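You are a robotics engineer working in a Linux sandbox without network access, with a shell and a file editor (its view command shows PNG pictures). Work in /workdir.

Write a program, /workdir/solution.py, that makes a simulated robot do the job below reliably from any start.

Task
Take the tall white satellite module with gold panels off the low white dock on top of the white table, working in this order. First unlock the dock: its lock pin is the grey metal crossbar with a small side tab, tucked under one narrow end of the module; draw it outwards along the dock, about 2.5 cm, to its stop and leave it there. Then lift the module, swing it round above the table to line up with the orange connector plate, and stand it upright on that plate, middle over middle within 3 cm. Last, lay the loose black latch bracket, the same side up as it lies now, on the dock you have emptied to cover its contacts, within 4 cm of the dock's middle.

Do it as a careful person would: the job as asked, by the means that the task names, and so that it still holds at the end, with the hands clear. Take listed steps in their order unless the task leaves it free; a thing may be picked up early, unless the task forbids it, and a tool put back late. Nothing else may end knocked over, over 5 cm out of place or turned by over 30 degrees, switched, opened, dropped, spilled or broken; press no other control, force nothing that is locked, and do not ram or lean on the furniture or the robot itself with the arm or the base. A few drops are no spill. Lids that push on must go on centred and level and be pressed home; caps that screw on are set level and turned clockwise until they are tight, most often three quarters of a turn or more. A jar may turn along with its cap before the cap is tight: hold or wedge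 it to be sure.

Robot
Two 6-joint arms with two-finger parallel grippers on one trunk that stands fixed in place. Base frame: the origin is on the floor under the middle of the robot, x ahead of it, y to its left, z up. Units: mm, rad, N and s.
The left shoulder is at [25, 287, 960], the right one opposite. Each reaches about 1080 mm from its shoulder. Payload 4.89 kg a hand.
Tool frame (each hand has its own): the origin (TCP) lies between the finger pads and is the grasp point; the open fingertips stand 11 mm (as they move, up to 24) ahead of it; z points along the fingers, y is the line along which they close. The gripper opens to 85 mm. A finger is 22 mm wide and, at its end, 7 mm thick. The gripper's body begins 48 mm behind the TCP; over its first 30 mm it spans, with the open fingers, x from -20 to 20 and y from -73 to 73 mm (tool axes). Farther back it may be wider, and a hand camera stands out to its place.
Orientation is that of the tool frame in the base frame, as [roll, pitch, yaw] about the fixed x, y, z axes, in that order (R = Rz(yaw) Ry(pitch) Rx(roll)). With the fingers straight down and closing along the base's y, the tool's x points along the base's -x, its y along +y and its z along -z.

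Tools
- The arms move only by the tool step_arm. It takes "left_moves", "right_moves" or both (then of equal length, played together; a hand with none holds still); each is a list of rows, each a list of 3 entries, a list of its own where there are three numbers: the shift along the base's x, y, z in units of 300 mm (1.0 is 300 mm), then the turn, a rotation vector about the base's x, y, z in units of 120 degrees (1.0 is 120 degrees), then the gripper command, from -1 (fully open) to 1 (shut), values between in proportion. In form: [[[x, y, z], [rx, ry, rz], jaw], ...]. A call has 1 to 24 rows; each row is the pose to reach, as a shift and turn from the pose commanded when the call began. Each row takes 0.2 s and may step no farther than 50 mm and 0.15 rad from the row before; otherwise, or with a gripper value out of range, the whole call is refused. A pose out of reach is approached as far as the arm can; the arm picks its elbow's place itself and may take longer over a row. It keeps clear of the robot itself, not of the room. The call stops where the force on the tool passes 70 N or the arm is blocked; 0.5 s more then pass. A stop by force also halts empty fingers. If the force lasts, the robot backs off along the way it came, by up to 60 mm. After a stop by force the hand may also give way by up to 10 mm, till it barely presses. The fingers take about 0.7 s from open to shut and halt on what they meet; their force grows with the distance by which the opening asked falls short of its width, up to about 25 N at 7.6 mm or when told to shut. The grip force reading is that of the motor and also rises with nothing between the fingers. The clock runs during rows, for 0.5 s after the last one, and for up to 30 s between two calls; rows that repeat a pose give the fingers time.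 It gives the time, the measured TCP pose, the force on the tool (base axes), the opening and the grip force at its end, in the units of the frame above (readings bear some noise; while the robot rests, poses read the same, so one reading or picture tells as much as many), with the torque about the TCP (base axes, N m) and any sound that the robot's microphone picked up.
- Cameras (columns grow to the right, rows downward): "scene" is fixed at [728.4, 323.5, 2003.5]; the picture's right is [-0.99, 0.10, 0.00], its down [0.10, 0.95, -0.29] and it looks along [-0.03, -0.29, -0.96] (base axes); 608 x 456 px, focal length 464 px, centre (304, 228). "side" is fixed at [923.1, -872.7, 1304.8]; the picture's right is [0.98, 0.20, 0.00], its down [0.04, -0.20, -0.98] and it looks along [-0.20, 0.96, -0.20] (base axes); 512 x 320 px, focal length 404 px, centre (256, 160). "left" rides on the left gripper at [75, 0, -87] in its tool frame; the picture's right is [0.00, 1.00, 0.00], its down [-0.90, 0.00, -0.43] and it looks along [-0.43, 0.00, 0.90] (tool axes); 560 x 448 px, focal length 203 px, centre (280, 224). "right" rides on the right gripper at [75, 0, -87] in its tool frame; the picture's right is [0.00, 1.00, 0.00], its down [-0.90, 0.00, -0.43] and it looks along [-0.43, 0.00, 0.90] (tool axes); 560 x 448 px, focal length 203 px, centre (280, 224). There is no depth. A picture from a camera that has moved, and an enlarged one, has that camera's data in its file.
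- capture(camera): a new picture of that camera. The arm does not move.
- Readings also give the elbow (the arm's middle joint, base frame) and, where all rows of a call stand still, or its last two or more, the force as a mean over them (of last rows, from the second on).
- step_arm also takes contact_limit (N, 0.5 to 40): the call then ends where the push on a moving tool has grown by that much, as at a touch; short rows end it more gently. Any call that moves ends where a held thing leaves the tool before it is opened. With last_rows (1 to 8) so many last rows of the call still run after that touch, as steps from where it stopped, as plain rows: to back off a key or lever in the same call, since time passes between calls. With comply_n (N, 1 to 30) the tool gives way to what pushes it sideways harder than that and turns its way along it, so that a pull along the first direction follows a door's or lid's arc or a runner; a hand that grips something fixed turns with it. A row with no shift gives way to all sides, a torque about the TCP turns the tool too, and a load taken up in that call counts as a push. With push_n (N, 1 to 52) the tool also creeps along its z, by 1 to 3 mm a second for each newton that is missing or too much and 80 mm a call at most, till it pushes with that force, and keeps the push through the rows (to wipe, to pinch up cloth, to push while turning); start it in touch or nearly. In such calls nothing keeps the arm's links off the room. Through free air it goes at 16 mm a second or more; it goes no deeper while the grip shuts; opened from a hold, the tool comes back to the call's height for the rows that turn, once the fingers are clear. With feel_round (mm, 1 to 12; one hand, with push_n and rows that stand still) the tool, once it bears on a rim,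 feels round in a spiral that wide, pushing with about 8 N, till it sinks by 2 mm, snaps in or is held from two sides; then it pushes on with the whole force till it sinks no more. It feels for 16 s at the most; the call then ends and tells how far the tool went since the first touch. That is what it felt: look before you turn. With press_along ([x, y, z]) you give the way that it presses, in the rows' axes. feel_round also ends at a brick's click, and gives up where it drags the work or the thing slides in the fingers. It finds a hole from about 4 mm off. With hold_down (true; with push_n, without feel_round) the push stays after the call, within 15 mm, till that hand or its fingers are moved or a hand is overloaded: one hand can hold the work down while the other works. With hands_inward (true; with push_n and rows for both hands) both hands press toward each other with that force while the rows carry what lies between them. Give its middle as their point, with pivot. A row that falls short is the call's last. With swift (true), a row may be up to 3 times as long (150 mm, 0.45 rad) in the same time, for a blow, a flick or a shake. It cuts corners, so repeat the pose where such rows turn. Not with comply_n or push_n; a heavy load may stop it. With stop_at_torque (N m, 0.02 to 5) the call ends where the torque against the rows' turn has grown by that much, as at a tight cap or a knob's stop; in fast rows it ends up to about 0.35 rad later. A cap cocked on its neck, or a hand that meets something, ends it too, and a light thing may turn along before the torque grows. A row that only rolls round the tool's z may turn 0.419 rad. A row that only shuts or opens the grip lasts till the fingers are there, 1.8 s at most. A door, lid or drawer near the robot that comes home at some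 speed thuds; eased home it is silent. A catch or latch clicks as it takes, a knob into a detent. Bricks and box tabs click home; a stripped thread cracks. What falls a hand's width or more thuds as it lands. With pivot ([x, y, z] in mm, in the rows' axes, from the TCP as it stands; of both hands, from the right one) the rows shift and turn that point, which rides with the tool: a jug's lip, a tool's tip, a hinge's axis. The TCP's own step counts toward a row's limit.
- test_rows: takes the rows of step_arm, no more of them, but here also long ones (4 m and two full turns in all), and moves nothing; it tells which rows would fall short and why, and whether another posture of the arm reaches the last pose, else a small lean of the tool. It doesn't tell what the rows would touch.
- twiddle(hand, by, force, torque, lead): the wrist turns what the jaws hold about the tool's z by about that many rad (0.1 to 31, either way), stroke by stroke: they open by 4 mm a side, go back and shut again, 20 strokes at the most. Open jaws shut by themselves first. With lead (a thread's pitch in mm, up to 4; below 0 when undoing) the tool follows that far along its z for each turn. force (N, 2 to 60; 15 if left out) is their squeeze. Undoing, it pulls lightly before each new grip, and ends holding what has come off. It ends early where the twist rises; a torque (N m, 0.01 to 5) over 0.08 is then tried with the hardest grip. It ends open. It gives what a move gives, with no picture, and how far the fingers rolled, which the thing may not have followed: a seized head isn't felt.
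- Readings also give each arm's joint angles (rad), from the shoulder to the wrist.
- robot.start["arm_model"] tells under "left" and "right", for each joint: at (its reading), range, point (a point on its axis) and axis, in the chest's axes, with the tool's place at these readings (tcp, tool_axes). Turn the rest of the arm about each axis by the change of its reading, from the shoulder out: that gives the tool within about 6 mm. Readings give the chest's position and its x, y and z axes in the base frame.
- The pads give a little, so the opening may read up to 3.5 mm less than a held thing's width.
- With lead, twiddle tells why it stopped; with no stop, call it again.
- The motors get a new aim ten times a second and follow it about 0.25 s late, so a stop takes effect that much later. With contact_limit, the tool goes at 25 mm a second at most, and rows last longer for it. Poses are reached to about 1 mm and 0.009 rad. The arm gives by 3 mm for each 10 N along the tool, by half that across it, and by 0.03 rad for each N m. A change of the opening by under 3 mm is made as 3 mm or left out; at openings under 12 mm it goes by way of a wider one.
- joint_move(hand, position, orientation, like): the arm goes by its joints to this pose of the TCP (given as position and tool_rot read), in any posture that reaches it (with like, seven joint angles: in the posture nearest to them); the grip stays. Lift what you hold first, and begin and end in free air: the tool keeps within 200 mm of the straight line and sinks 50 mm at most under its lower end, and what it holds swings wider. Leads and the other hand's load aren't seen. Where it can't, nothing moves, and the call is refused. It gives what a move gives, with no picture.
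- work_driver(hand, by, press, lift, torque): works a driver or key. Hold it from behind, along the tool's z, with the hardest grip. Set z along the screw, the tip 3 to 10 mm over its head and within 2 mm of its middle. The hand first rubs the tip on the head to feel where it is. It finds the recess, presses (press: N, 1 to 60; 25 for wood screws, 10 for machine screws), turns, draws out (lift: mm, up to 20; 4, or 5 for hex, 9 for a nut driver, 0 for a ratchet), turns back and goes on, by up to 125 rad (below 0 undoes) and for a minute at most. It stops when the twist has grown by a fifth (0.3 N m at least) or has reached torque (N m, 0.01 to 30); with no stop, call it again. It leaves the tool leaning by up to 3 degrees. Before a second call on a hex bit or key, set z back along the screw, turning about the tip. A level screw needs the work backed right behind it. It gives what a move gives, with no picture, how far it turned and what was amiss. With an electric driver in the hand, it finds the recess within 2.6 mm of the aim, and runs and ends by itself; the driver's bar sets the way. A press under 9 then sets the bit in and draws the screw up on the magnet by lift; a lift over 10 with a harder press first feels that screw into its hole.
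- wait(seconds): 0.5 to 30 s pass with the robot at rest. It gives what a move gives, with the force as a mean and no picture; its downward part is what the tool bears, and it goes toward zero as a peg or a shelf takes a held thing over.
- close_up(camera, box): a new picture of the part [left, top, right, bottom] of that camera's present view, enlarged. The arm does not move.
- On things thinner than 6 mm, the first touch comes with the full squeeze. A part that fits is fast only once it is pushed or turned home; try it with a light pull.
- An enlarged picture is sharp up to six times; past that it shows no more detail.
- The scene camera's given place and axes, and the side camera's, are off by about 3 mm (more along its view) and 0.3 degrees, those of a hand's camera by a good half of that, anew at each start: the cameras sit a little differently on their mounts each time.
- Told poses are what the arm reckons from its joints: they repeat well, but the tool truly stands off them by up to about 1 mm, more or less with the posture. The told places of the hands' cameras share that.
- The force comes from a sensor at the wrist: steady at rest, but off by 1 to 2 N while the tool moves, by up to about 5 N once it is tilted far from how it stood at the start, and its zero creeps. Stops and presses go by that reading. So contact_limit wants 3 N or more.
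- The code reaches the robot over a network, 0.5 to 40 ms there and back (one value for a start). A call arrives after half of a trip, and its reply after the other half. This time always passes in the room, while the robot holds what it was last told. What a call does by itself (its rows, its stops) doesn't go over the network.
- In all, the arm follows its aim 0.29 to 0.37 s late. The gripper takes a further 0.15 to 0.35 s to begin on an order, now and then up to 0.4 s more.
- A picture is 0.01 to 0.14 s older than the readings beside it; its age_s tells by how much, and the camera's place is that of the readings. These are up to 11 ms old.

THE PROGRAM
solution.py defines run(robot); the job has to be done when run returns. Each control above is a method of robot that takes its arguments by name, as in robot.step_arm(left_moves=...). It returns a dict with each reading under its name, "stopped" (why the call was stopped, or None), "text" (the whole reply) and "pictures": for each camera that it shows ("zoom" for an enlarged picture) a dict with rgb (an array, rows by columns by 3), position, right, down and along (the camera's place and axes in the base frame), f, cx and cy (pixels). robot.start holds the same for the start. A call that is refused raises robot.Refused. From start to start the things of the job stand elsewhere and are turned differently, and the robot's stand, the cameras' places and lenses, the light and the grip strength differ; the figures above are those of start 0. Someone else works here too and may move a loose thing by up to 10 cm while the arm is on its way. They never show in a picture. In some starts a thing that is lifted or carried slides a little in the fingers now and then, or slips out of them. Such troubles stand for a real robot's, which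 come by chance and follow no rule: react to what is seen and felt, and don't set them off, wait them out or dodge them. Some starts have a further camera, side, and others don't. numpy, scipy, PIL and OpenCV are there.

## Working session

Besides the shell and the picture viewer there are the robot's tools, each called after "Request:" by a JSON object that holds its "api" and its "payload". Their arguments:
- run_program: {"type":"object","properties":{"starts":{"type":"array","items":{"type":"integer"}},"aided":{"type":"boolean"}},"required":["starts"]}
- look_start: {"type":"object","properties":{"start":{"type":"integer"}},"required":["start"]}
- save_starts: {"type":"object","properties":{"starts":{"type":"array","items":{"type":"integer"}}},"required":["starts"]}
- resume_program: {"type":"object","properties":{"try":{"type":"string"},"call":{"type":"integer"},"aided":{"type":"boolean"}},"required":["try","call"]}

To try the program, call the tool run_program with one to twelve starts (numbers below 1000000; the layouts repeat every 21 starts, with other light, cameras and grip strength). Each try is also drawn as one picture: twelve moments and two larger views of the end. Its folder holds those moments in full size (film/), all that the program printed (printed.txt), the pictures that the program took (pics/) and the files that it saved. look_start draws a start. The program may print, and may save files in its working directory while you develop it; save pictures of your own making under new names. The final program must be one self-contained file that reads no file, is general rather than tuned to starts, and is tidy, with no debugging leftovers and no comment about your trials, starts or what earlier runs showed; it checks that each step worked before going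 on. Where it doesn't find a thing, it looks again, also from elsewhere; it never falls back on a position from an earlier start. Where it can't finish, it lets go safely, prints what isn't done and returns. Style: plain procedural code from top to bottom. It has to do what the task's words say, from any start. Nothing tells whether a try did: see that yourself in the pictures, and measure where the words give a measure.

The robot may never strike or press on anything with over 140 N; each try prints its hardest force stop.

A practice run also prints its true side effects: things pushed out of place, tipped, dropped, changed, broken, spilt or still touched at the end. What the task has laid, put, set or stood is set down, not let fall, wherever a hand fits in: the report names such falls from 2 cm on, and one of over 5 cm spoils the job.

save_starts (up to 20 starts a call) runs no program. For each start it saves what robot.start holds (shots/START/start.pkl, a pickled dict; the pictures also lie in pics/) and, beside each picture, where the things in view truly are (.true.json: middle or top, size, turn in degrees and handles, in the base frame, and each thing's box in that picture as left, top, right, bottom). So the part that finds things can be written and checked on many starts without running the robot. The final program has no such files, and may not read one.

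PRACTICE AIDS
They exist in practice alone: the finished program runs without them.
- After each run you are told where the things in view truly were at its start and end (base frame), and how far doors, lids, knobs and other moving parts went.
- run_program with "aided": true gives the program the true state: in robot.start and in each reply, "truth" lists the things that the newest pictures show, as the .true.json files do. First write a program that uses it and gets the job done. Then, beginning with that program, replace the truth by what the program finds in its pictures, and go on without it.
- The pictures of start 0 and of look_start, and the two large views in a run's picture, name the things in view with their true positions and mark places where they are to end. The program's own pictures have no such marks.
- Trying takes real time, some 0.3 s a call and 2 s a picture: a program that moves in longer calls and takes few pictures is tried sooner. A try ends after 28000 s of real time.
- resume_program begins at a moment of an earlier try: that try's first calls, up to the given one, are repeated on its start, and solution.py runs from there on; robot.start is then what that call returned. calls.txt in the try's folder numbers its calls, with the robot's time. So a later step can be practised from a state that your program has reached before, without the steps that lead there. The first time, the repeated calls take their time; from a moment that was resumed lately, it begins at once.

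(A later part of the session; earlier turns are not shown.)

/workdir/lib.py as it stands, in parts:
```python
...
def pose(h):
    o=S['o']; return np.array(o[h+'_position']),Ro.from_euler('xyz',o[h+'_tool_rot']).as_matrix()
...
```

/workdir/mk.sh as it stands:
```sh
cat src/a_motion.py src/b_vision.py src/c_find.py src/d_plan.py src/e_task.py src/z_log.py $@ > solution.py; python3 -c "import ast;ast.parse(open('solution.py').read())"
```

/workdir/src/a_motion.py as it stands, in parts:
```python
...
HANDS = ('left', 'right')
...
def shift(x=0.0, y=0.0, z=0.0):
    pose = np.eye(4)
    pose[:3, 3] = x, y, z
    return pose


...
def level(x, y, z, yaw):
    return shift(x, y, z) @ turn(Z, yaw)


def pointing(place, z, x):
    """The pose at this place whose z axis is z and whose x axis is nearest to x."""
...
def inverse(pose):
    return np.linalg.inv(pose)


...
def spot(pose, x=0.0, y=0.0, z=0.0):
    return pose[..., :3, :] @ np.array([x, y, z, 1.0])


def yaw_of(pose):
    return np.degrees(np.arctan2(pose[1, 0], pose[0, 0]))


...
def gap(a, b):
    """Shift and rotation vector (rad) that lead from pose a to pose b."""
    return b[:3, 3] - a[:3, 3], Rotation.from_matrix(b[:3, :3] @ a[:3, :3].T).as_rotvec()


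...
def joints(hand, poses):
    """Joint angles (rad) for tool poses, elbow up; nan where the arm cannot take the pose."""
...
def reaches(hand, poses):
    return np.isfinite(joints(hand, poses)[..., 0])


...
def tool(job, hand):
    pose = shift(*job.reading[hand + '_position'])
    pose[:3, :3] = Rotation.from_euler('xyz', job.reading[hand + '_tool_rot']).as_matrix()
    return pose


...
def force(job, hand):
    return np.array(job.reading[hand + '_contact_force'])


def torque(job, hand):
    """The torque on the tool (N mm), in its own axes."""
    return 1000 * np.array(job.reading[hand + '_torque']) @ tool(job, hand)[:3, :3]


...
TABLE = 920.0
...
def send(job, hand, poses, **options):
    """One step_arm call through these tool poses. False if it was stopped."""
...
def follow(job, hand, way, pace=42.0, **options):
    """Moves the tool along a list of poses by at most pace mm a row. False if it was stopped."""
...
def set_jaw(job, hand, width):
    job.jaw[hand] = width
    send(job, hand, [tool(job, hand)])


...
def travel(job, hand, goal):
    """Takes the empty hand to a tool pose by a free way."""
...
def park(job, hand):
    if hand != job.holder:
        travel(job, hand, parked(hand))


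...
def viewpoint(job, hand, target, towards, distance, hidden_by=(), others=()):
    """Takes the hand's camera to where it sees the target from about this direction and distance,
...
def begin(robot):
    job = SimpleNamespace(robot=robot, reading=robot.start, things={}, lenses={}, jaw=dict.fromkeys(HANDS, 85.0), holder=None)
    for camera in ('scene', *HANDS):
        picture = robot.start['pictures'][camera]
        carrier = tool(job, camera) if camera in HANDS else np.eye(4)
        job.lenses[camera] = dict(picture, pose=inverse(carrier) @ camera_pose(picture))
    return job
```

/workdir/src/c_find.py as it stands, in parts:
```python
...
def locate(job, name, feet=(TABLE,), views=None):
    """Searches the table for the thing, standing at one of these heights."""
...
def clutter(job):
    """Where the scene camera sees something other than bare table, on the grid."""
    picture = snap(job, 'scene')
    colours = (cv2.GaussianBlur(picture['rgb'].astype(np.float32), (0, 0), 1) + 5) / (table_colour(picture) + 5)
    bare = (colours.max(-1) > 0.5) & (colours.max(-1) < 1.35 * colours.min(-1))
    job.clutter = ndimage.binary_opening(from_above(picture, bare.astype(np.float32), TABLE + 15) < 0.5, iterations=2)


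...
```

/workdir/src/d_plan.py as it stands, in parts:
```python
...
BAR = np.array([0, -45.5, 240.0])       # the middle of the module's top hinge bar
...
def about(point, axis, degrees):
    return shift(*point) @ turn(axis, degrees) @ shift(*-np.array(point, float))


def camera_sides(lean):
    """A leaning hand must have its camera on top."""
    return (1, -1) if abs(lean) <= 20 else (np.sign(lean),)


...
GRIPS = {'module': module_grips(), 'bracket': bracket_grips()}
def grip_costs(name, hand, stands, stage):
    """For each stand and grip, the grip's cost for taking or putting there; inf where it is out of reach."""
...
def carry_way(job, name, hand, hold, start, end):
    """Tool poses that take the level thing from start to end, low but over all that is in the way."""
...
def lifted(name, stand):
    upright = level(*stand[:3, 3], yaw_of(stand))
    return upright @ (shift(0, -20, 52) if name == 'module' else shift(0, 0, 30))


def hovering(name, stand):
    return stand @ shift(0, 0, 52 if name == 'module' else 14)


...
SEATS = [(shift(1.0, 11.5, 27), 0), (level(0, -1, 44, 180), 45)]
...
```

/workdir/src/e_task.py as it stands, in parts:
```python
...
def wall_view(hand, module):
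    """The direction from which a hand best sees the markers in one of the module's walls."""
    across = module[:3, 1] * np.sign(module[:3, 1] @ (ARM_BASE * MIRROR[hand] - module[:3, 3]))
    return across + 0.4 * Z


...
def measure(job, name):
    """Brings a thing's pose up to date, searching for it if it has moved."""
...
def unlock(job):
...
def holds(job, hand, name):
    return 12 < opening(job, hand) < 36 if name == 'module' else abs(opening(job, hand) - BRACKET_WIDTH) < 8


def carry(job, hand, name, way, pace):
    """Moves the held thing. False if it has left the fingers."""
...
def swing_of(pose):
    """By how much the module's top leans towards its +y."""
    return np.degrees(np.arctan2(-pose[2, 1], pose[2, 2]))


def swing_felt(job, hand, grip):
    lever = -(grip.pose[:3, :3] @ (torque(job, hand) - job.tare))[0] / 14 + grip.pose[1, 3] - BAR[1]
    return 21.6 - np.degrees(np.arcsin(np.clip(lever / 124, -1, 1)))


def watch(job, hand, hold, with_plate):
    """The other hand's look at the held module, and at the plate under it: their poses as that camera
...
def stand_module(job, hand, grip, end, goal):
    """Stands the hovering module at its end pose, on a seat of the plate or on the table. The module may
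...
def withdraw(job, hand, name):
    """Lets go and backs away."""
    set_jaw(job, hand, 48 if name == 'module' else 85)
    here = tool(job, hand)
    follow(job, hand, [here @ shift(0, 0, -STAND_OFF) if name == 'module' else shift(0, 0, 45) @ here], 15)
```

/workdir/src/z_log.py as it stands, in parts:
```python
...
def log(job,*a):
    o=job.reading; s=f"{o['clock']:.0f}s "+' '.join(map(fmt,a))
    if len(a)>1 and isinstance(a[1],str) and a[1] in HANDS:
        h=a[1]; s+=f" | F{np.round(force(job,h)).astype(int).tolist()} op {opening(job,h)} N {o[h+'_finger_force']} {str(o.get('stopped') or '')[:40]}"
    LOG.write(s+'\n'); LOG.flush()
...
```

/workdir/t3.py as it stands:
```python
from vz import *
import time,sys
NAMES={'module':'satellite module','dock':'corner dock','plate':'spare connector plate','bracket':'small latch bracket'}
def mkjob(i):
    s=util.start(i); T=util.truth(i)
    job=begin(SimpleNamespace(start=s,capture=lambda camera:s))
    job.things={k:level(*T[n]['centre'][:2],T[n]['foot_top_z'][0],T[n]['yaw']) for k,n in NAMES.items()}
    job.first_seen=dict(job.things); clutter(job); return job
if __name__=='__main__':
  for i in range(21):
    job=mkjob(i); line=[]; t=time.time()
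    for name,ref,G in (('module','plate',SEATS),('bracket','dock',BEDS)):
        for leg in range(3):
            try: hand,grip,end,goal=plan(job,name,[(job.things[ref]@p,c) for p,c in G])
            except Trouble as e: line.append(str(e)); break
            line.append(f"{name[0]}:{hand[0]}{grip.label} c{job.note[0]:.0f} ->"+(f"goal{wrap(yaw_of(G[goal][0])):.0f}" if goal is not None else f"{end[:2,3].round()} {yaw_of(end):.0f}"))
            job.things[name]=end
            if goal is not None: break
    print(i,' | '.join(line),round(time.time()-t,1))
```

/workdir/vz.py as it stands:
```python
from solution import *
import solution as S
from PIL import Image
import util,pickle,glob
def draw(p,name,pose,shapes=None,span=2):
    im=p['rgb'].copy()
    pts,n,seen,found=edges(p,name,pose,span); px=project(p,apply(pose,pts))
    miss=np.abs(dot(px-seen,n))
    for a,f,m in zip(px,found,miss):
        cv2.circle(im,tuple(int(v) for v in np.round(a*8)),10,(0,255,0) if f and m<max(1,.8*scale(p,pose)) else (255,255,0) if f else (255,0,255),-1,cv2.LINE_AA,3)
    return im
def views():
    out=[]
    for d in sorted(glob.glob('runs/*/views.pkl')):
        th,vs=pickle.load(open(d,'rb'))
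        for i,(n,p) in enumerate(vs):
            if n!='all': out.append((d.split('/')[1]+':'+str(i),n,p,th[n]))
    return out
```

Request:
{"api": "run_program", "payload": {"starts": [5,43,22]}}

```text
start 5: the program ran to its end; ended at 410 s after 204 calls; force stops 0; side effects: module is still touched; picture: runs/028_start5/film.png
truly, at the start (base frame, mm): corner dock lock pin middle [832.0, 383.0, 985.0], slid to 26.0 (shut 0.0, open 26.0); satellite module middle [815.0, 447.0, 1100.0], turned -62.0 degrees; spare connector plate middle [474.0, 581.0, 942.0], turned -52.0 degrees; small latch bracket middle [717.0, 267.0, 930.0], turned 67.0 degrees; corner dock middle [815.0, 447.0, 956.0], turned -62.0 degrees
truly, at the end (base frame, mm): corner dock lock pin middle [844.0, 360.0, 985.0], slid to 0.0 (shut 0.0, open 26.0); satellite module middle [266.0, 818.0, 1067.0], turned -91.0 degrees; spare connector plate middle [474.0, 581.0, 942.0], turned -52.0 degrees; small latch bracket middle [717.0, 267.0, 930.0], turned 67.0 degrees; corner dock middle [815.0, 447.0, 956.0], turned -62.0 degrees; corner dock contact block middle [815.0, 447.0, 984.0], slid to -0.0 (shut 0.0, open 3.0)
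truly, parts that move: corner dock lock pin slides from 0 (shut) to 26 (open) mm: 26 at the start, -0 to 26 on the way, 0 at the end; corner dock contact block slides from 0 (shut) to 3 (open) mm: -0 at the start, -0 to -0 on the way, -0 at the end

start 43: the program ran to its end; ended at 200 s after 112 calls; force stops 0; side effects: none; picture: runs/028_start43/film.png
truly, at the start (base frame, mm): corner dock lock pin middle [859.0, 36.0, 985.0], slid to 26.0 (shut 0.0, open 26.0); satellite module middle [892.0, 94.0, 1100.0], turned -107.0 degrees; spare connector plate middle [812.0, 670.0, 942.0], turned -78.0 degrees; small latch bracket middle [699.0, 144.0, 930.0], turned -107.0 degrees; corner dock middle [892.0, 94.0, 956.0], turned -107.0 degrees
truly, at the end (base frame, mm): corner dock lock pin middle [852.0, 12.0, 985.0], slid to -0.0 (shut 0.0, open 26.0); satellite module middle [731.0, 386.0, 1045.0], turned -107.0 degrees; spare connector plate middle [812.0, 670.0, 942.0], turned -78.0 degrees; small latch bracket middle [699.0, 144.0, 930.0], turned -107.0 degrees; corner dock middle [892.0, 94.0, 956.0], turned -107.0 degrees
truly, parts that move: corner dock lock pin slides from 0 (shut) to 26 (open) mm: 26 at the start, -0 to 26 on the way, -0 at the end; corner dock contact block slides from 0 (shut) to 3 (open) mm: -0 at the start, -0 to -0 on the way, -0 at the end

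start 22: the program ran to its end; ended at 44 s after 29 calls; force stops 0; side effects: none; picture: runs/028_start22/film.png
truly, at the start (base frame, mm): corner dock lock pin middle [859.0, 36.0, 985.0], slid to 26.0 (shut 0.0, open 26.0); satellite module middle [892.0, 94.0, 1100.0], turned -107.0 degrees; spare connector plate middle [812.0, 670.0, 942.0], turned -78.0 degrees; small latch bracket middle [699.0, 144.0, 930.0], turned -107.0 degrees; corner dock middle [892.0, 94.0, 956.0], turned -107.0 degrees
truly, at the end (base frame, mm): corner dock lock pin middle [852.0, 12.0, 985.0], slid to -0.0 (shut 0.0, open 26.0); satellite module middle [885.0, 96.0, 1100.0], turned -110.0 degrees; spare connector plate middle [812.0, 670.0, 942.0], turned -78.0 degrees; small latch bracket middle [699.0, 144.0, 930.0], turned -107.0 degrees; corner dock middle [892.0, 94.0, 956.0], turned -107.0 degrees
truly, parts that move: corner dock lock pin slides from 0 (shut) to 26 (open) mm: 26 at the start, -0 to 26 on the way, -0 at the end
```

```bash
cd /workdir; for s in 5 43 22; do echo "#### $s"; grep -v -E "watch|inspect|pull1|tab" runs/028_start$s/log.txt | cut -c1-170; done
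```

```text
#### 5
23s pull2 left 26.86 | F[1, 4, 3] op 8.1 N 21.2 stopped in row 11 (left hand): the force
26s end [463.0 817.5 920.0 yaw -92.4 sw -0.0 nod 0.0]
26s === TEST (15, 0)
34s at bar left [-0.1  0.4  0.6] | F[0, 1, 2] op 47.6 N 0.0 
36s bar shut left | F[-1, 0, 2] op 22.1 N 20.6 
54s carried left | F[1, 0, -12] op 25.2 N 20.6 
63s miss left [  3.8  57.8 -19.9] 13.00 felt 13.41 | F[1, 0, -12] op 25.2 N 20.8 
66s miss left [ 0.6 -1.4 -0.5] 12.70 felt 15.21 | F[0, 0, -12] op 25.2 N 20.1 
67s miss left [0.  1.  0.6] 12.90 felt 15.40 | F[0, 0, -12] op 25.2 N 21.2 
70s touch left -12.90 | F[1, -1, -10] op 25.2 N 21.0 stopped in row 10 (left hand): the force
73s rolled left | F[2, 0, -8] op 25.2 N 21.5 
75s pressed left | F[2, 0, -9] op 25.2 N 21.1 stopped in row 7 (left hand): the force 
93s === TEST (20, 0)
110s    shut left [-6.6 -0.9 -4.4] sw -0.10 felt 17.90 nod 1.00 | F[1, 0, 2] op 23.5 N 20.9 
113s    lifted left [-6.8  0.7 -7.3] sw 15.70 felt 10.10 nod 0.50 | F[1, 0, -12] op 26.0 N 20.6 
120s    shaken12 left [-7.4  0.6 -7.5] sw 15.80 felt 10.20 nod 0.60 | F[1, 1, -12] op 26.0 N 21.4 
122s miss left [ 1.9 71.9  1.4] 15.70 felt 10.56 | F[1, 1, -12] op 26.0 N 20.7 
125s miss left [-0.6 -1.6 -2. ] 15.30 felt 10.88 | F[1, 1, -11] op 26.0 N 20.4 
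126s miss left [ 2.3 -0.1  0. ] 15.30 felt 9.40 | F[1, 0, -12] op 26.0 N 20.8 
127s miss left [-1.7 -0.   0.3] 15.30 felt 10.36 | F[1, 0, -12] op 26.0 N 20.3 
131s touch left -12.80 | F[1, 0, -10] op 26.0 N 21.1 stopped in row 10 (left hand): the force
135s rolled left | F[2, 1, -6] op 26.0 N 20.9 
137s pressed left | F[2, 0, -6] op 26.0 N 21.4 stopped in row 7 (left hand): the force 
154s === TEST (10, 0)
172s    shut left [-7.7  0.1 -4.4] sw -0.10 felt 20.10 nod 1.00 | F[-1, 0, 1] op 20.7 N 20.3 
174s    lifted left [-5.3 -1.2 -5.8] sw 11.30 felt 8.10 nod -0.10 | F[1, 0, -13] op 23.2 N 21.2 
182s    shaken12 left [-6.  -0.3 -5.9] sw 11.20 felt 9.40 nod 0.10 | F[0, 0, -13] op 23.2 N 21.0 
183s miss left [ 2.8 51.2 -2.7] 11.00 felt 10.13 | F[1, 0, -13] op 23.2 N 20.8 
186s miss left [ 0.5 -1.3 -1.2] 10.80 felt 11.78 | F[0, 0, -12] op 23.2 N 21.0 
187s miss left [-0.4  0.3  0.5] 10.80 felt 10.10 | F[0, 0, -13] op 23.2 N 21.1 
189s touch left -12.90 | F[1, 0, -12] op 23.2 N 21.1 stopped in row 9 (left hand): the force 
192s rolled left | F[1, 1, -10] op 23.2 N 20.7 
194s pressed left | F[2, 1, -10] op 22.7 N 20.6 stopped in row 5 (left hand): the force 
210s === TEST (15, 20)
228s    shut left [-10.4   0.3  -7.3] sw -0.20 felt 16.10 nod 1.80 | F[3, -1, 3] op 22.4 N 20.8 
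230s    !! left 0.20 stopped in row 9 (left hand): the held thing left the tool; the commanded pose is now the measured one [-1.26  0.16  1.2   1.08  1.24  0.16] | F[1, -
230s LOST left | F[1, -1, 1] op 0.0 N 16.9 stopped in row 9 (left hand): the held t
246s === TEST (15, -30)
269s    shut left [-9.5  0.  -8.6] sw -0.20 felt 15.90 nod 0.90 | F[1, 0, 1] op 20.7 N 20.6 
272s    !! left 1.30 stopped in row 7 (left hand): the held thing left the tool; the commanded pose is now the measured one [-1.17 -0.28  1.86  2.13  1.59 -2.69] | F[0, 2
272s LOST left | F[0, 2, 2] op 0.0 N 17.1 stopped in row 7 (left hand): the held t
290s === TEST (20, 40)
308s    shut left [ 2.6 -4.5 -9.8] sw 0.50 felt 18.90 nod -2.00 | F[2, 1, 1] op 20.7 N 20.7 
310s    !! left 3.60 stopped in row 6 (left hand): the held thing left the tool; the commanded pose is now the measured one [-1.42  0.3   1.05  0.67  1.27 -0.11] | F[1, -
310s LOST left | F[1, -1, 1] op 0.0 N 16.6 stopped in row 6 (left hand): the held t
326s === TEST (25, -40)
347s    shut left [-7.2 -0.9 -5.1] sw -0.30 felt 24.60 nod 1.20 | F[-1, 3, 2] op 24.9 N 20.9 
350s    !! left 5.60 stopped in row 9 (left hand): the held thing left the tool; the commanded pose is now the measured one [-1.35 -0.46  2.11  2.45  1.39 -2.69] | F[-1, 
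350s LOST left | F[-1, 4, 7] op 0.0 N 10.9 stopped in row 9 (left hand): the held t
381s === TEST (30, 30)
397s    shut left [-15.4  -3.3 -11.2] sw -0.40 felt 14.00 nod 2.80 | F[2, -1, 2] op 25.2 N 20.5 
410s give up
#### 43
25s pull2 left 24.97 | F[3, 1, 1] op 8.0 N 31.4 stopped in row 11 (left hand): the force
28s end [736.5 386.8 920.0 yaw -107.1 sw -0.0 nod 0.0]
28s skip (15, 0)
28s skip (20, 0)
28s skip (10, 0)
28s skip (15, 20)
28s skip (15, -30)
28s skip (20, 40)
28s skip (25, -40)
28s === TEST (30, 30)
57s miss left [-235.2 -229.2  -73.2] 1.30 felt 2.43 | F[1, -1, -12] op 26.0 N 31.8 
66s miss left [-10.2  18.6  11. ] 7.50 felt 6.57 | F[1, -1, -13] op 26.4 N 31.7 
69s miss left [-0.8  8.1 -0.8] 7.80 felt 7.63 | F[1, -1, -13] op 26.4 N 31.8 
70s miss left [ 1.9 -0.3  0.7] 7.90 felt 6.40 | F[1, -1, -13] op 26.4 N 31.6 
74s touch left -13.40 | F[2, -1, -11] op 26.4 N 31.6 stopped in row 11 (left hand): the force
77s rolled left | F[2, -1, -9] op 26.4 N 31.3 
79s pressed left | F[2, -1, -8] op 26.4 N 31.7 stopped in row 6 (left hand): the force 
91s === TEST (20, -50)
111s    shut left [-5.2  4.4 -3.3] sw 0.20 felt 20.10 nod 0.50 | F[2, 2, 0] op 23.6 N 32.0 
114s    lifted left [-4.7  5.2 -3.3] sw -0.70 felt -0.80 nod 0.20 | F[0, 1, -14] op 23.6 N 32.1 
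122s    shaken12 left [-5.   4.5 -3.3] sw -0.60 felt -1.80 nod 0.10 | F[1, 1, -14] op 23.6 N 31.4 
123s miss left [  2.  -11.3 -21.7] -0.60 felt -2.01 | F[1, 1, -15] op 23.6 N 31.9 
125s miss left [0.4 0.9 0.5] -0.40 felt 1.71 | F[0, 1, -14] op 23.6 N 31.7 
126s miss left [ 0.3 -0.6 -0.5] -0.60 felt -0.42 | F[0, 1, -14] op 23.6 N 31.5 
129s touch left -13.70 | F[0, 2, -10] op 23.6 N 31.8 stopped in row 11 (left hand): the force
131s rolled left | F[0, 1, -14] op 23.6 N 32.0 
132s pressed left | F[1, 2, -10] op 23.6 N 31.5 stopped in row 7 (left hand): the force 
147s === TEST (10, -40)
164s    shut left [-2.3  5.5 -2.6] sw 0.00 felt 8.70 nod 0.10 | F[-1, 1, 1] op 20.8 N 31.7 
168s    lifted left [-2.9  5.8 -2.9] sw -1.70 felt -1.60 nod -0.00 | F[0, 0, -14] op 20.4 N 32.4 
176s    shaken12 left [-3.1  5.6 -2.9] sw -1.70 felt -3.10 nod -0.20 | F[0, 1, -14] op 20.4 N 32.2 
176s miss left [  1.1 -10.5 -24.3] -1.80 felt -3.11 | F[0, 1, -14] op 20.4 N 32.2 
178s miss left [0.4 0.7 0.4] -1.70 felt -1.39 | F[0, 1, -14] op 20.4 N 31.9 
181s touch left -11.30 | F[0, 1, -10] op 20.4 N 31.5 stopped in row 9 (left hand): the force 
182s rolled left | F[0, 0, -14] op 20.4 N 32.0 
185s pressed left | F[1, 2, -9] op 20.4 N 31.5 stopped in row 9 (left hand): the force 
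#### 22
24s pull2 left 26.25 | F[0, 0, 0] op 8.1 N 35.4 stopped in row 11 (left hand): the force
27s end [738.0 387.5 920.0 yaw -107.2 sw -0.0 nod 0.0]
27s skip (15, 0)
27s skip (20, 0)
27s skip (10, 0)
27s skip (15, 20)
27s skip (15, -30)
27s skip (20, 40)
27s skip (25, -40)
27s === TEST (30, 30)
38s    !! left 1.20 stopped in row 9 (left hand): the held thing left the tool; the commanded pose is now the measured one [0.04 0.64 0.64 1.66 0.93 1.28] | F[0, -2, 0] o
38s LOST left | F[0, -2, 0] op 0.0 N 28.6 stopped in row 9 (left hand): the held t
44s skip (20, -50)
44s skip (10, -40)
```

```bash
cd /workdir; cat > src/x_n.py <<'E'
def run(robot):
    job=begin(robot)
    set_jaw(job,'left',0); send(job,'left',[tool(job,'left')]*3); log(job,'empty','left')
E
sh mk.sh src/x_n.py
```

```text
(no output)
```

Request:
{"api": "run_program", "payload": {"starts": [127,148,169,190,211,232]}}

```text
start 127: the program ran to its end; ended at 3 s after 2 calls; force stops 0; side effects: none; picture: runs/029_start127/film.png
truly, at the start (base frame, mm): corner dock lock pin middle [859.0, 37.0, 985.0], slid to 26.0 (shut 0.0, open 26.0); satellite module middle [892.0, 94.0, 1100.0], turned -107.0 degrees; spare connector plate middle [812.0, 670.0, 942.0], turned -78.0 degrees; small latch bracket middle [699.0, 144.0, 930.0], turned -107.0 degrees; corner dock middle [892.0, 94.0, 956.0], turned -107.0 degrees
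truly, at the end (base frame, mm): corner dock lock pin middle [859.0, 37.0, 985.0], slid to 26.0 (shut 0.0, open 26.0); satellite module middle [892.0, 94.0, 1100.0], turned -107.0 degrees; spare connector plate middle [812.0, 670.0, 942.0], turned -78.0 degrees; small latch bracket middle [699.0, 144.0, 930.0], turned -107.0 degrees; corner dock middle [892.0, 94.0, 956.0], turned -107.0 degrees
truly, parts that move: corner dock lock pin slides from 0 (shut) to 26 (open) mm: 26 at the start, 26 to 26 on the way, 26 at the end

start 148: the program ran to its end; ended at 3 s after 2 calls; force stops 0; side effects: none; picture: runs/029_start148/film.png
truly, at the start (base frame, mm): corner dock lock pin middle [859.0, 37.0, 985.0], slid to 26.0 (shut 0.0, open 26.0); satellite module middle [892.0, 94.0, 1100.0], turned -107.0 degrees; spare connector plate middle [812.0, 670.0, 942.0], turned -78.0 degrees; small latch bracket middle [699.0, 144.0, 930.0], turned -107.0 degrees; corner dock middle [892.0, 94.0, 956.0], turned -107.0 degrees
truly, at the end (base frame, mm): corner dock lock pin middle [859.0, 37.0, 985.0], slid to 26.0 (shut 0.0, open 26.0); satellite module middle [892.0, 94.0, 1100.0], turned -107.0 degrees; spare connector plate middle [812.0, 670.0, 942.0], turned -78.0 degrees; small latch bracket middle [699.0, 144.0, 930.0], turned -107.0 degrees; corner dock middle [892.0, 94.0, 956.0], turned -107.0 degrees
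truly, parts that move: corner dock lock pin slides from 0 (shut) to 26 (open) mm: 26 at the start, 26 to 26 on the way, 26 at the end

start 169: the program ran to its end; ended at 3 s after 2 calls; force stops 0; side effects: none; picture: runs/029_start169/film.png
truly, at the start (base frame, mm): corner dock lock pin middle [859.0, 36.0, 985.0], slid to 26.0 (shut 0.0, open 26.0); satellite module middle [892.0, 94.0, 1100.0], turned -107.0 degrees; spare connector plate middle [812.0, 670.0, 942.0], turned -78.0 degrees; small latch bracket middle [699.0, 144.0, 930.0], turned -107.0 degrees; corner dock middle [892.0, 94.0, 956.0], turned -107.0 degrees
truly, at the end (base frame, mm): corner dock lock pin middle [859.0, 36.0, 985.0], slid to 26.0 (shut 0.0, open 26.0); satellite module middle [892.0, 94.0, 1100.0], turned -107.0 degrees; spare connector plate middle [812.0, 670.0, 942.0], turned -78.0 degrees; small latch bracket middle [699.0, 144.0, 930.0], turned -107.0 degrees; corner dock middle [892.0, 94.0, 956.0], turned -107.0 degrees
truly, parts that move: corner dock lock pin slides from 0 (shut) to 26 (open) mm: 26 at the start, 26 to 26 on the way, 26 at the end

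start 190: the program ran to its end; ended at 3 s after 2 calls; force stops 0; side effects: none; picture: runs/029_start190/film.png
truly, at the start (base frame, mm): corner dock lock pin middle [859.0, 36.0, 985.0], slid to 26.0 (shut 0.0, open 26.0); satellite module middle [892.0, 94.0, 1100.0], turned -107.0 degrees; spare connector plate middle [812.0, 670.0, 942.0], turned -78.0 degrees; small latch bracket middle [699.0, 144.0, 930.0], turned -107.0 degrees; corner dock middle [892.0, 94.0, 956.0], turned -107.0 degrees
truly, at the end (base frame, mm): corner dock lock pin middle [859.0, 36.0, 985.0], slid to 26.0 (shut 0.0, open 26.0); satellite module middle [892.0, 94.0, 1100.0], turned -107.0 degrees; spare connector plate middle [812.0, 670.0, 942.0], turned -78.0 degrees; small latch bracket middle [699.0, 144.0, 930.0], turned -107.0 degrees; corner dock middle [892.0, 94.0, 956.0], turned -107.0 degrees
truly, parts that move: corner dock lock pin slides from 0 (shut) to 26 (open) mm: 26 at the start, 26 to 26 on the way, 26 at the end

start 211: the program ran to its end; ended at 3 s after 2 calls; force stops 0; side effects: none; picture: runs/029_start211/film.png
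truly, at the start (base frame, mm): corner dock lock pin middle [859.0, 37.0, 985.0], slid to 26.0 (shut 0.0, open 26.0); satellite module middle [892.0, 94.0, 1100.0], turned -107.0 degrees; spare connector plate middle [812.0, 670.0, 942.0], turned -78.0 degrees; small latch bracket middle [699.0, 144.0, 930.0], turned -107.0 degrees; corner dock middle [892.0, 94.0, 956.0], turned -107.0 degrees
truly, at the end (base frame, mm): corner dock lock pin middle [859.0, 37.0, 985.0], slid to 26.0 (shut 0.0, open 26.0); satellite module middle [892.0, 94.0, 1100.0], turned -107.0 degrees; spare connector plate middle [812.0, 670.0, 942.0], turned -78.0 degrees; small latch bracket middle [699.0, 144.0, 930.0], turned -107.0 degrees; corner dock middle [892.0, 94.0, 956.0], turned -107.0 degrees
truly, parts that move: corner dock lock pin slides from 0 (shut) to 26 (open) mm: 26 at the start, 26 to 26 on the way, 26 at the end

start 232: the program ran to its end; ended at 3 s after 2 calls; force stops 0; side effects: none; picture: runs/029_start232/film.png
truly, at the start (base frame, mm): corner dock lock pin middle [859.0, 36.0, 985.0], slid to 26.0 (shut 0.0, open 26.0); satellite module middle [892.0, 94.0, 1100.0], turned -107.0 degrees; spare connector plate middle [812.0, 670.0, 942.0], turned -78.0 degrees; small latch bracket middle [699.0, 144.0, 930.0], turned -107.0 degrees; corner dock middle [892.0, 94.0, 956.0], turned -107.0 degrees
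truly, at the end (base frame, mm): corner dock lock pin middle [859.0, 36.0, 985.0], slid to 26.0 (shut 0.0, open 26.0); satellite module middle [892.0, 94.0, 1100.0], turned -107.0 degrees; spare connector plate middle [812.0, 670.0, 942.0], turned -78.0 degrees; small latch bracket middle [699.0, 144.0, 930.0], turned -107.0 degrees; corner dock middle [892.0, 94.0, 956.0], turned -107.0 degrees
truly, parts that move: corner dock lock pin slides from 0 (shut) to 26 (open) mm: 26 at the start, 26 to 26 on the way, 26 at the end
```

```bash
cd /workdir; grep -H empty runs/029*/log.txt
```

```text
runs/029_start127/log.txt:3s empty left | F[0, 0, 0] op 0.0 N 22.9 
runs/029_start148/log.txt:3s empty left | F[0, 0, 0] op 0.0 N 32.4 
runs/029_start169/log.txt:3s empty left | F[0, 0, 0] op 0.0 N 20.2 
runs/029_start190/log.txt:3s empty left | F[0, 0, 0] op 0.0 N 16.4 
runs/029_start211/log.txt:3s empty left | F[0, 0, 0] op 0.0 N 21.8 
runs/029_start232/log.txt:3s empty left | F[0, 0, 0] op 0.0 N 18.6 
```

```bash
cd /workdir; cat > src/x_grip.py <<'E'

TESTS=[(20,0),(15,20),(20,-30),(20,40),(25,-40),(15,-40),(30,30),(20,-50),(10,0),(10,30)]
def deep(job,hand,g,pose):
    follow(job, hand, [pose @ shift(0, 0, -15)], 20); job.tare=torque(job,hand)
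    follow(job, hand, [pose@shift(0,0,-2)], 4, contact_limit=5)
    a=np.radians(g.label[0]); set_jaw(job,hand,19*(np.cos(a)+np.sin(a))+6)
    f0=force(job,hand); inward=Y*np.sin(a)-Z*np.cos(a); M=pose@inverse(g.pose)
    follow(job, hand, [shift(*(M[:3,:3]@inward*9))@pose], 1, contact_limit=3)
    log(job,'deep',hand,round(inward@M[:3,:3].T@gap(pose,tool(job,hand))[0],1),((force(job,hand)-f0)@M[:3,:3]).round(1))
    set_jaw(job,hand,0); log(job,'shut',hand,((force(job,hand)-f0)@M[:3,:3]).round(1))
def run(robot):
    job=begin(robot)
    for h in HANDS: park(job,h)
    locate(job,'module',(975,)); locate(job,'plate'); locate(job,'bracket'); clutter(job)
    M=measure(job,'module')
    job.things['dock']=level(*M[:2,3],TABLE,yaw_of(M))
    unlock(job)
    hand='left'
    end=job.things['dock']@level(-235,-235,0,0)
    for n,lab in enumerate([(25,0)]+TESTS):
        ks=[k for k,g in enumerate(GRIPS['module']) if g.label==lab and np.isfinite(grip_costs('module',hand,[job.things['module']],'take')[0,k]+grip_costs('module',hand,[end],'put')[0,k])]
        if not ks: log(job,'skip',lab); continue
        g=GRIPS['module'][ks[0]]; log(job,'=== TEST',lab)
        start=job.things['module']
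        def inhand(tag):
            m,_=watch(job,hand,g.pose,False)
            if m is not None:
                up=tool(job,hand)@inverse(g.pose)
                log(job,'   '+tag,hand,(spot(inverse(up)@m,*BAR)-BAR).round(1),'sw',round(swing_of(m),1),'felt',round(swing_felt(job,hand,g),1),'nod',round(np.degrees(np.arcsin(m[2,0])),1))
        back,pose,*_=start@np.array(g.take); job.jaw[hand]=48
        park(job,'right')
        travel(job,hand,back)
        if n: viewpoint(job,'right',spot(end,0,0,120),wall_view('right',end),430,others=joints(hand,start@np.array(g.put)))
        deep(job,hand,g,pose)
        if n==0:
            ok=carry(job,hand,'module',[shift(0,0,30)@pose,lifted('module',start)@g.pose],5) and carry(job,hand,'module',carry_way(job,'module',hand,g.pose,lifted('module',start),hovering('module',end)),10); log(job,'carried',hand)
        else:
            inhand('shut')
            ok=carry(job,hand,'module',[shift(0,0,36)@pose],5)
            if ok: inhand('lifted')
            here=tool(job,hand)
            for pace in (12,):
                for d in (start[:3,0]*40+start[:3,1]*0,start[:3,1]*50):
                    ok=ok and carry(job,hand,'module',[shift(*d)@here],pace) and carry(job,hand,'module',[here],pace)
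                if ok: inhand(f'shaken{pace}')
        if ok: ok=stand_module(job,hand,g,end,None)
        if not ok and holds(job,hand,'module'): log(job,'give up'); return
        if not ok: log(job,'LOST',hand)
        withdraw(job,hand,'module')
        measure(job,'module')
E
sh mk.sh src/x_grip.py
```

```text
(no output)
```

Request:
{"api": "run_program", "payload": {"starts": [190]}}

```text
start 190: the program ran to its end; ended at 371 s after 209 calls; force stops 0; side effects: module is still touched; picture: runs/030_start190/film.png
truly, at the start (base frame, mm): corner dock lock pin middle [859.0, 36.0, 985.0], slid to 26.0 (shut 0.0, open 26.0); satellite module middle [892.0, 94.0, 1100.0], turned -107.0 degrees; spare connector plate middle [812.0, 670.0, 942.0], turned -78.0 degrees; small latch bracket middle [699.0, 144.0, 930.0], turned -107.0 degrees; corner dock middle [892.0, 94.0, 956.0], turned -107.0 degrees
truly, at the end (base frame, mm): corner dock lock pin middle [852.0, 12.0, 985.0], slid to 0.0 (shut 0.0, open 26.0); satellite module middle [787.0, 385.0, 1067.0], turned -105.0 degrees; spare connector plate middle [812.0, 670.0, 942.0], turned -78.0 degrees; small latch bracket middle [699.0, 144.0, 930.0], turned -107.0 degrees; corner dock middle [892.0, 94.0, 956.0], turned -107.0 degrees; corner dock contact block middle [892.0, 94.0, 984.0], slid to -0.0 (shut 0.0, open 3.0)
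truly, parts that move: corner dock lock pin slides from 0 (shut) to 26 (open) mm: 26 at the start, -0 to 26 on the way, 0 at the end; corner dock contact block slides from 0 (shut) to 3 (open) mm: -0 at the start, -0 to -0 on the way, -0 at the end
```

```bash
cd /workdir; grep -v -E "watch|inspect|pull1|tab|miss|rolled|pressed|touch" runs/030_start190/log.txt | cut -c1-150
```

```text
23s pull2 left 24.24 | F[0, 1, 0] op 8.1 N 20.5 stopped in row 10 (left hand): the force
26s === TEST (25, 0)
38s deep left 7.00 [0.5 0.1 0.4] | F[0, 0, 0] op 31.9 N 0.4 stopped in row 13 (left hand): the force
40s shut left [0.  0.6 3.9] | F[1, 0, 4] op 24.5 N 20.8 
53s carried left | F[0, 0, -14] op 26.0 N 20.9 
85s === TEST (20, 0)
104s deep left 5.40 [0.2 0.6 1.1] | F[0, -1, 0] op 30.7 N 0.0 stopped in row 11 (left hand): the force
106s shut left [-0.5  1.7  4.1] | F[2, 0, 3] op 23.6 N 20.7 
106s    shut left [-0.5 -0.8  4.3] sw 0.10 felt 25.90 nod 0.10 | F[2, 0, 3] op 23.6 N 20.7 
109s    lifted left [-0.6 -0.2 -0.1] sw 17.90 felt 19.60 nod -0.00 | F[0, -1, -15] op 26.0 N 20.8 
117s    shaken12 left [-0.8 -0.  -0. ] sw 18.10 felt 17.00 nod 0.10 | F[0, 0, -14] op 26.0 N 21.1 
145s === TEST (15, 20)
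162s deep left 3.40 [ 0.5 -0.3  0.8] | F[0, 0, 1] op 29.1 N 0.0 stopped in row 9 (left hand): the force 
164s shut left [0.8 3.  3.4] | F[3, -1, 3] op 22.3 N 20.6 
164s    shut left [ 0.1 -0.1  2.9] sw 0.10 felt 17.80 nod 0.20 | F[3, -1, 3] op 22.3 N 20.6 
168s    lifted left [ 0.1  0.7 -2.2] sw 15.80 felt 14.50 nod -0.70 | F[0, 0, -14] op 25.7 N 20.4 
175s    shaken12 left [ 0.3  0.5 -2.3] sw 15.70 felt 14.50 nod -0.60 | F[0, 0, -14] op 25.7 N 21.5 
200s === TEST (20, -30)
222s deep left 4.90 [-0.5 -0.1  0.7] | F[1, -1, 1] op 30.4 N 0.4 stopped in row 11 (left hand): the force
224s shut left [-0.8  1.9  2.8] | F[3, -2, 3] op 23.6 N 20.6 
224s    shut left [-0.9 -1.4  3.8] sw -0.00 felt 27.00 nod 0.10 | F[3, -2, 3] op 23.6 N 20.6 
226s    lifted left [-1.   0.3 -0.2] sw 15.30 felt 15.80 nod -2.10 | F[1, -2, -14] op 26.0 N 21.1 
235s    shaken12 left [-1.4  0.3 -0.5] sw 15.60 felt 14.80 nod -2.30 | F[1, -2, -14] op 26.0 N 20.7 
264s === TEST (20, 40)
284s deep left 4.80 [-0.5 -0.3  0.2] | F[0, 1, 0] op 30.1 N 0.2 stopped in row 10 (left hand): the force
285s shut left [-0.3  1.9  2.7] | F[2, 0, 3] op 23.6 N 20.7 
285s    shut left [-0.7 -2.2  2. ] sw -0.10 felt 25.40 nod 0.10 | F[2, 0, 3] op 23.6 N 20.7 
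288s    lifted left [-1.1 -0.9 -1.8] sw 15.20 felt 15.30 nod 3.10 | F[0, 0, -14] op 26.0 N 20.1 
296s    shaken12 left [-1.1 -1.3 -1.8] sw 15.50 felt 17.10 nod 3.00 | F[0, 1, -14] op 26.0 N 20.8 
330s === TEST (25, -40)
352s deep left 6.50 [ 0.1 -0.5  0.6] | F[0, -2, 0] op 30.7 N 0.1 stopped in row 13 (left hand): the force
353s shut left [0.8 0.2 3.3] | F[1, -2, 3] op 24.8 N 20.9 
353s    shut left [-1.  -2.   5.1] sw 0.00 felt 27.70 nod 0.30 | F[1, -2, 3] op 24.8 N 20.9 
357s    lifted left [-1.  -0.3  0.7] sw 15.20 felt 14.10 nod -3.20 | F[1, -1, -14] op 26.4 N 20.9 
365s    shaken12 left [-0.8 -0.3  0.4] sw 15.70 felt 12.60 nod -3.50 | F[1, -2, -14] op 26.4 N 21.2 
371s give up
```

```bash
cd /workdir; tail -7 runs/030_start190/log.txt | cut -c1-170; ls runs/030_start190/pics | tail -4; cp runs/030_start190/pics/$(ls runs/030_start190/pics | grep png | tail -1) v/last.png
```

```text
365s    shaken12 left [-0.8 -0.3  0.4] sw 15.70 felt 12.60 nod -3.50 | F[1, -2, -14] op 26.4 N 21.2 
365s watch module left [658.0 417.0 952.9 yaw -106.4 sw 15.7 nod -3.4] 0.99
365s miss left [ 7.9 84.2 -6.3] 15.70 felt 12.63 | F[1, -2, -14] op 26.4 N 21.2 
369s watch module left [716.8 395.7 947.2 yaw -107.3 sw 20.0 nod -3.0] 0.51
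369s miss left [ 4.2 23.   3.3] 20.00 felt 20.28 | F[0, -1, -14] op 26.7 N 20.6 
371s watch module left [720.5 370.3 965.1 yaw -107.8 sw 23.8 nod 3.8] 0.29
371s give up
243_zoom.json
243_zoom.png
245_zoom.json
245_zoom.png
```

View /workdir/v/last.png

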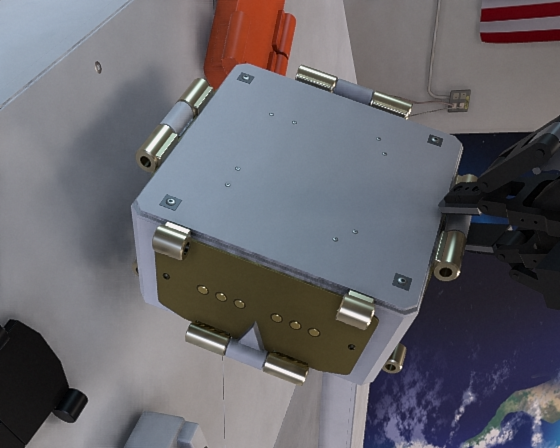

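```bash
cd /workdir; cat > t7.py <<'E'
from t3 import *
def grip(slant,lean,side):
    a,b=np.radians([slant,lean]); inward=Y*np.sin(a)-Z*np.cos(a); z=inward*np.cos(b)+X*np.sin(b)
    tip=BAR+inward*(9+0.25*slant-11*abs(np.sin(b)))+X*11*np.sin(2*b)
    return pointing(tip-24*z,z,side*X)
def table(hand,stand,offs):
    out=[]
    for slant in range(15,51,5):
        ok=[l for l in range(-60,61,10) if any(all(reaches(hand,stand@shift(*o)@grip(slant,l,s)) for o in offs) for s in camera_sides(l))]
        if ok: out.append(f"{slant}:{ok[0]}..{ok[-1]}")
    return ' '.join(out[:5])
def off(s): 
    p=spot(about((0,42,0),X,-s),*BAR)-BAR; return p+[0,0,27]
for i in (3,15,10,16,0,14,20,12):
    job=mkjob(i); T=job.things; print('==',i)
    for h in HANDS:
        t=table(h,T['module'],[(0,0,0),(0,0,30),(0,-20,52)])
        if t: print(' take',h,t)
    for g,(seat,_) in enumerate(SEATS):
        for h in HANDS:
            for s in (0,10,21):
                t=table(h,T['plate']@seat,[off(s)])
                if t: print(' put',g,h,'s',s,t)
E
python3 t7.py
```

```text
== 3
 take right 20:-60..-60 25:-60..-50 30:-60..-40 35:-60..-30 40:-60..-20
 put 0 left s 0 15:40..60 20:30..60 25:20..60 30:10..60 35:0..60
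 put 0 left s 10 15:60..60 20:50..60 25:40..60 30:30..60 35:20..60
 put 0 left s 21 35:50..60 40:30..60 45:20..60 50:10..60
== 15
 take right 20:-60..-60 25:-60..-50 30:-60..-40 35:-60..-30 40:-60..-20
 put 0 left s 0 15:60..60 20:60..60 25:60..60 30:60..60
 put 0 left s 10 15:50..60 20:50..60 25:50..60 30:50..60 35:50..50
 put 0 left s 21 15:40..60 20:40..60 25:40..60 30:50..50 35:50..50
 put 1 left s 0 15:-60..-20 20:-60..-10 25:-60..-10 30:-60..0 35:-60..0
 put 1 left s 10 15:-60..-30 20:-60..-20 25:-60..-20 30:-60..-10 35:-60..-10
 put 1 left s 21 15:-60..-40 20:-60..-40 25:-60..-30 30:-60..-20 35:-60..-20
== 10
 take left 45:10..30 50:-10..40
 take right 15:-60..-50 20:-60..-40 25:-60..-40 30:-60..-30 35:-60..-20
 put 0 left s 0 15:-60..20 20:-60..20 25:-60..30 30:-60..40 35:-60..40
 put 0 left s 10 15:-60..0 20:-60..10 25:-60..20 30:-60..30 35:-60..30
 put 0 left s 21 15:-60..-20 20:-60..-10 25:-60..0 30:-60..10 35:-60..20
 put 1 left s 0 15:60..60 20:60..60 25:60..60
 put 1 left s 10 15:50..60 20:50..60 25:60..60 30:60..60 35:60..60
 put 1 left s 21 15:40..60 20:40..60 25:50..60 30:50..60 35:50..60
== 16
 take right 15:-60..-10 20:-60..0 25:-60..10 30:-60..20 35:-60..30
 put 0 left s 0 15:-60..10 20:-60..10 25:-60..10 30:-60..10 35:-60..20
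 put 0 left s 10 15:-60..0 20:-60..10 25:-60..10 30:-60..10 35:-60..10
 put 0 left s 21 15:-60..0 20:-60..0 25:-60..10 30:-60..10 35:-60..10
 put 0 right s 0 15:-50..-50 40:-60..-60 45:-60..-60 50:-60..-60
 put 0 right s 10 15:-50..-50 20:-50..-50 35:-60..-60 40:-60..-60 45:-60..-60
 put 0 right s 21 15:-50..-40 20:-40..-40 35:-60..-60 40:-60..-60 45:-60..-60
 put 1 left s 0 15:20..50 20:20..40 25:20..40 30:20..40 35:20..60
 put 1 left s 10 15:10..40 20:10..40 25:20..30 30:20..60 35:20..60
 put 1 left s 21 15:10..30 20:10..30 25:10..30 30:10..60 35:10..60
 put 1 right s 0 15:30..60 20:30..60 25:20..60 30:20..60 35:20..60
 put 1 right s 10 15:40..60 20:30..60 25:30..60 30:30..60 35:20..60
 put 1 right s 21 15:50..60 20:40..60 25:40..60 30:30..60 35:30..60
== 0
 take right 15:-60..-40 20:-60..-40 25:-60..-30 30:-60..-20 35:-60..-10
 put 0 left s 0 15:-60..60 20:-60..60 25:-60..60 30:-60..60 35:-60..60
 put 0 left s 10 15:-40..60 20:-60..60 25:-60..60 30:-60..60 35:-60..60
 put 0 left s 21 20:10..50 25:-30..60 30:-50..60 35:-60..60 40:-60..60
== 14
 take right 15:-60..10 20:-60..50 25:-60..60 30:-60..60 35:-60..60
 put 0 left s 0 15:-50..-40 20:-50..-40 25:-50..-40 30:-40..-40 35:-40..-40
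 put 0 left s 10 15:-50..-40 20:-50..-40 25:-40..-40 30:-40..-40 35:-60..-40
 put 0 left s 21 15:-40..-30 20:-40..-30 25:-40..-30 30:-40..-40 35:-60..-60
 put 0 right s 21 15:-60..-60
 put 1 left s 0 15:30..60 20:30..60 25:30..60 30:20..60 35:20..60
 put 1 left s 10 15:30..60 20:30..60 25:30..60 30:30..60 35:20..60
 put 1 left s 21 15:40..60 20:30..60 25:30..60 30:30..60 35:30..60
 put 1 right s 0 15:30..60 20:10..60 25:0..60 30:-10..60 35:-20..60
 put 1 right s 10 15:60..60 20:40..60 25:20..60 30:10..60 35:-10..60
 put 1 right s 21 35:30..50 40:10..60 45:-10..60 50:-20..60
== 20
 take left 45:40..40 50:10..50
 take right 15:-60..-10 20:-60..-10 25:-60..0 30:-60..10 35:-60..20
 put 1 left s 0 15:-10..60 20:-30..60 25:-40..60 30:-50..60 35:-60..60
 put 1 left s 10 15:30..60 20:0..60 25:-20..60 30:-30..60 35:-40..60
 put 1 left s 21 25:30..60 30:0..60 35:-20..60 40:-30..60 45:-40..60
== 12
 take right 15:-60..-10 20:-60..0 25:-60..10 30:-60..20 35:-60..30
 put 0 left s 0 15:-60..-10 20:-50..-10 25:-50..-10 30:-50..-10 35:-40..-10
 put 0 left s 10 15:-50..-10 20:-50..-10 25:-50..-10 30:-40..-10 35:-40..-10
 put 0 left s 21 15:-50..-10 20:-40..-10 25:-40..-10 30:-40..-10 35:-60..-10
 put 1 left s 0 15:0..60 20:0..60 25:0..60 30:0..60 35:-10..60
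 put 1 left s 10 15:0..60 20:0..60 25:0..60 30:0..60 35:0..60
 put 1 left s 21 15:0..60 20:0..60 25:0..60 30:0..60 35:0..60
 put 1 right s 0 15:20..60 20:0..60 25:-10..60 30:-30..60 35:-30..60
 put 1 right s 10 15:50..60 20:30..60 25:10..60 30:0..60 35:-20..60
 put 1 right s 21 35:10..60 40:-10..60 45:-20..60 50:-30..60
```

```bash
cd /workdir; ls v | tr '\n' ' '; python3 -c "
import util
s=util.start(0); m=s['arm_model']['left']
print([j['range'] for j in m['joints']] if 'joints' in m else m.keys())
"; ls runs/030_start190/film
```

```text
a.png last.png scene0.png scene1.png scene2.png scene3.png dict_keys(['at', 'range', 'point', 'axis', 'slides', 'tcp', 'tool_axes'])
00_0s.png
01_7s.png
02_31s.png
03_53s.png
04_79s.png
05_104s.png
06_131s.png
07_168s.png
08_212s.png
09_249s.png
10_311s.png
11_371s.png
```

```bash
cd /workdir; python3 -c "
import util
s=util.start(0); print(s['arm_model']['left']['range'],s['arm_model']['right']['range'])
"; cat > src/x_dock.py <<'E'
def run(robot):
    job=SimpleNamespace(robot=robot,reading=robot.start)
    robot.close_up(camera='scene',box=[130,190,330,340])
E
python3 - <<'E'
from PIL import Image
im=Image.open('/workdir/runs/030_start190/film/05_104s.png'); print(im.size); im.save('/workdir/v/a.png')
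E
```

```text
[[-2.96706, 2.96706], [-1.65806, 1.95477], [0.0, 0.0], [0.03491, 2.86234], [-1.15192, 4.76475], [-2.96706, 2.96706], [-3.05433, 3.05433]] [[-2.96706, 2.96706], [-1.65806, 1.95477], [0.0, 0.0], [0.03491, 2.86234], [-1.15192, 4.76475], [-2.96706, 2.96706], [-3.05433, 3.05433]]
(640, 400)
```

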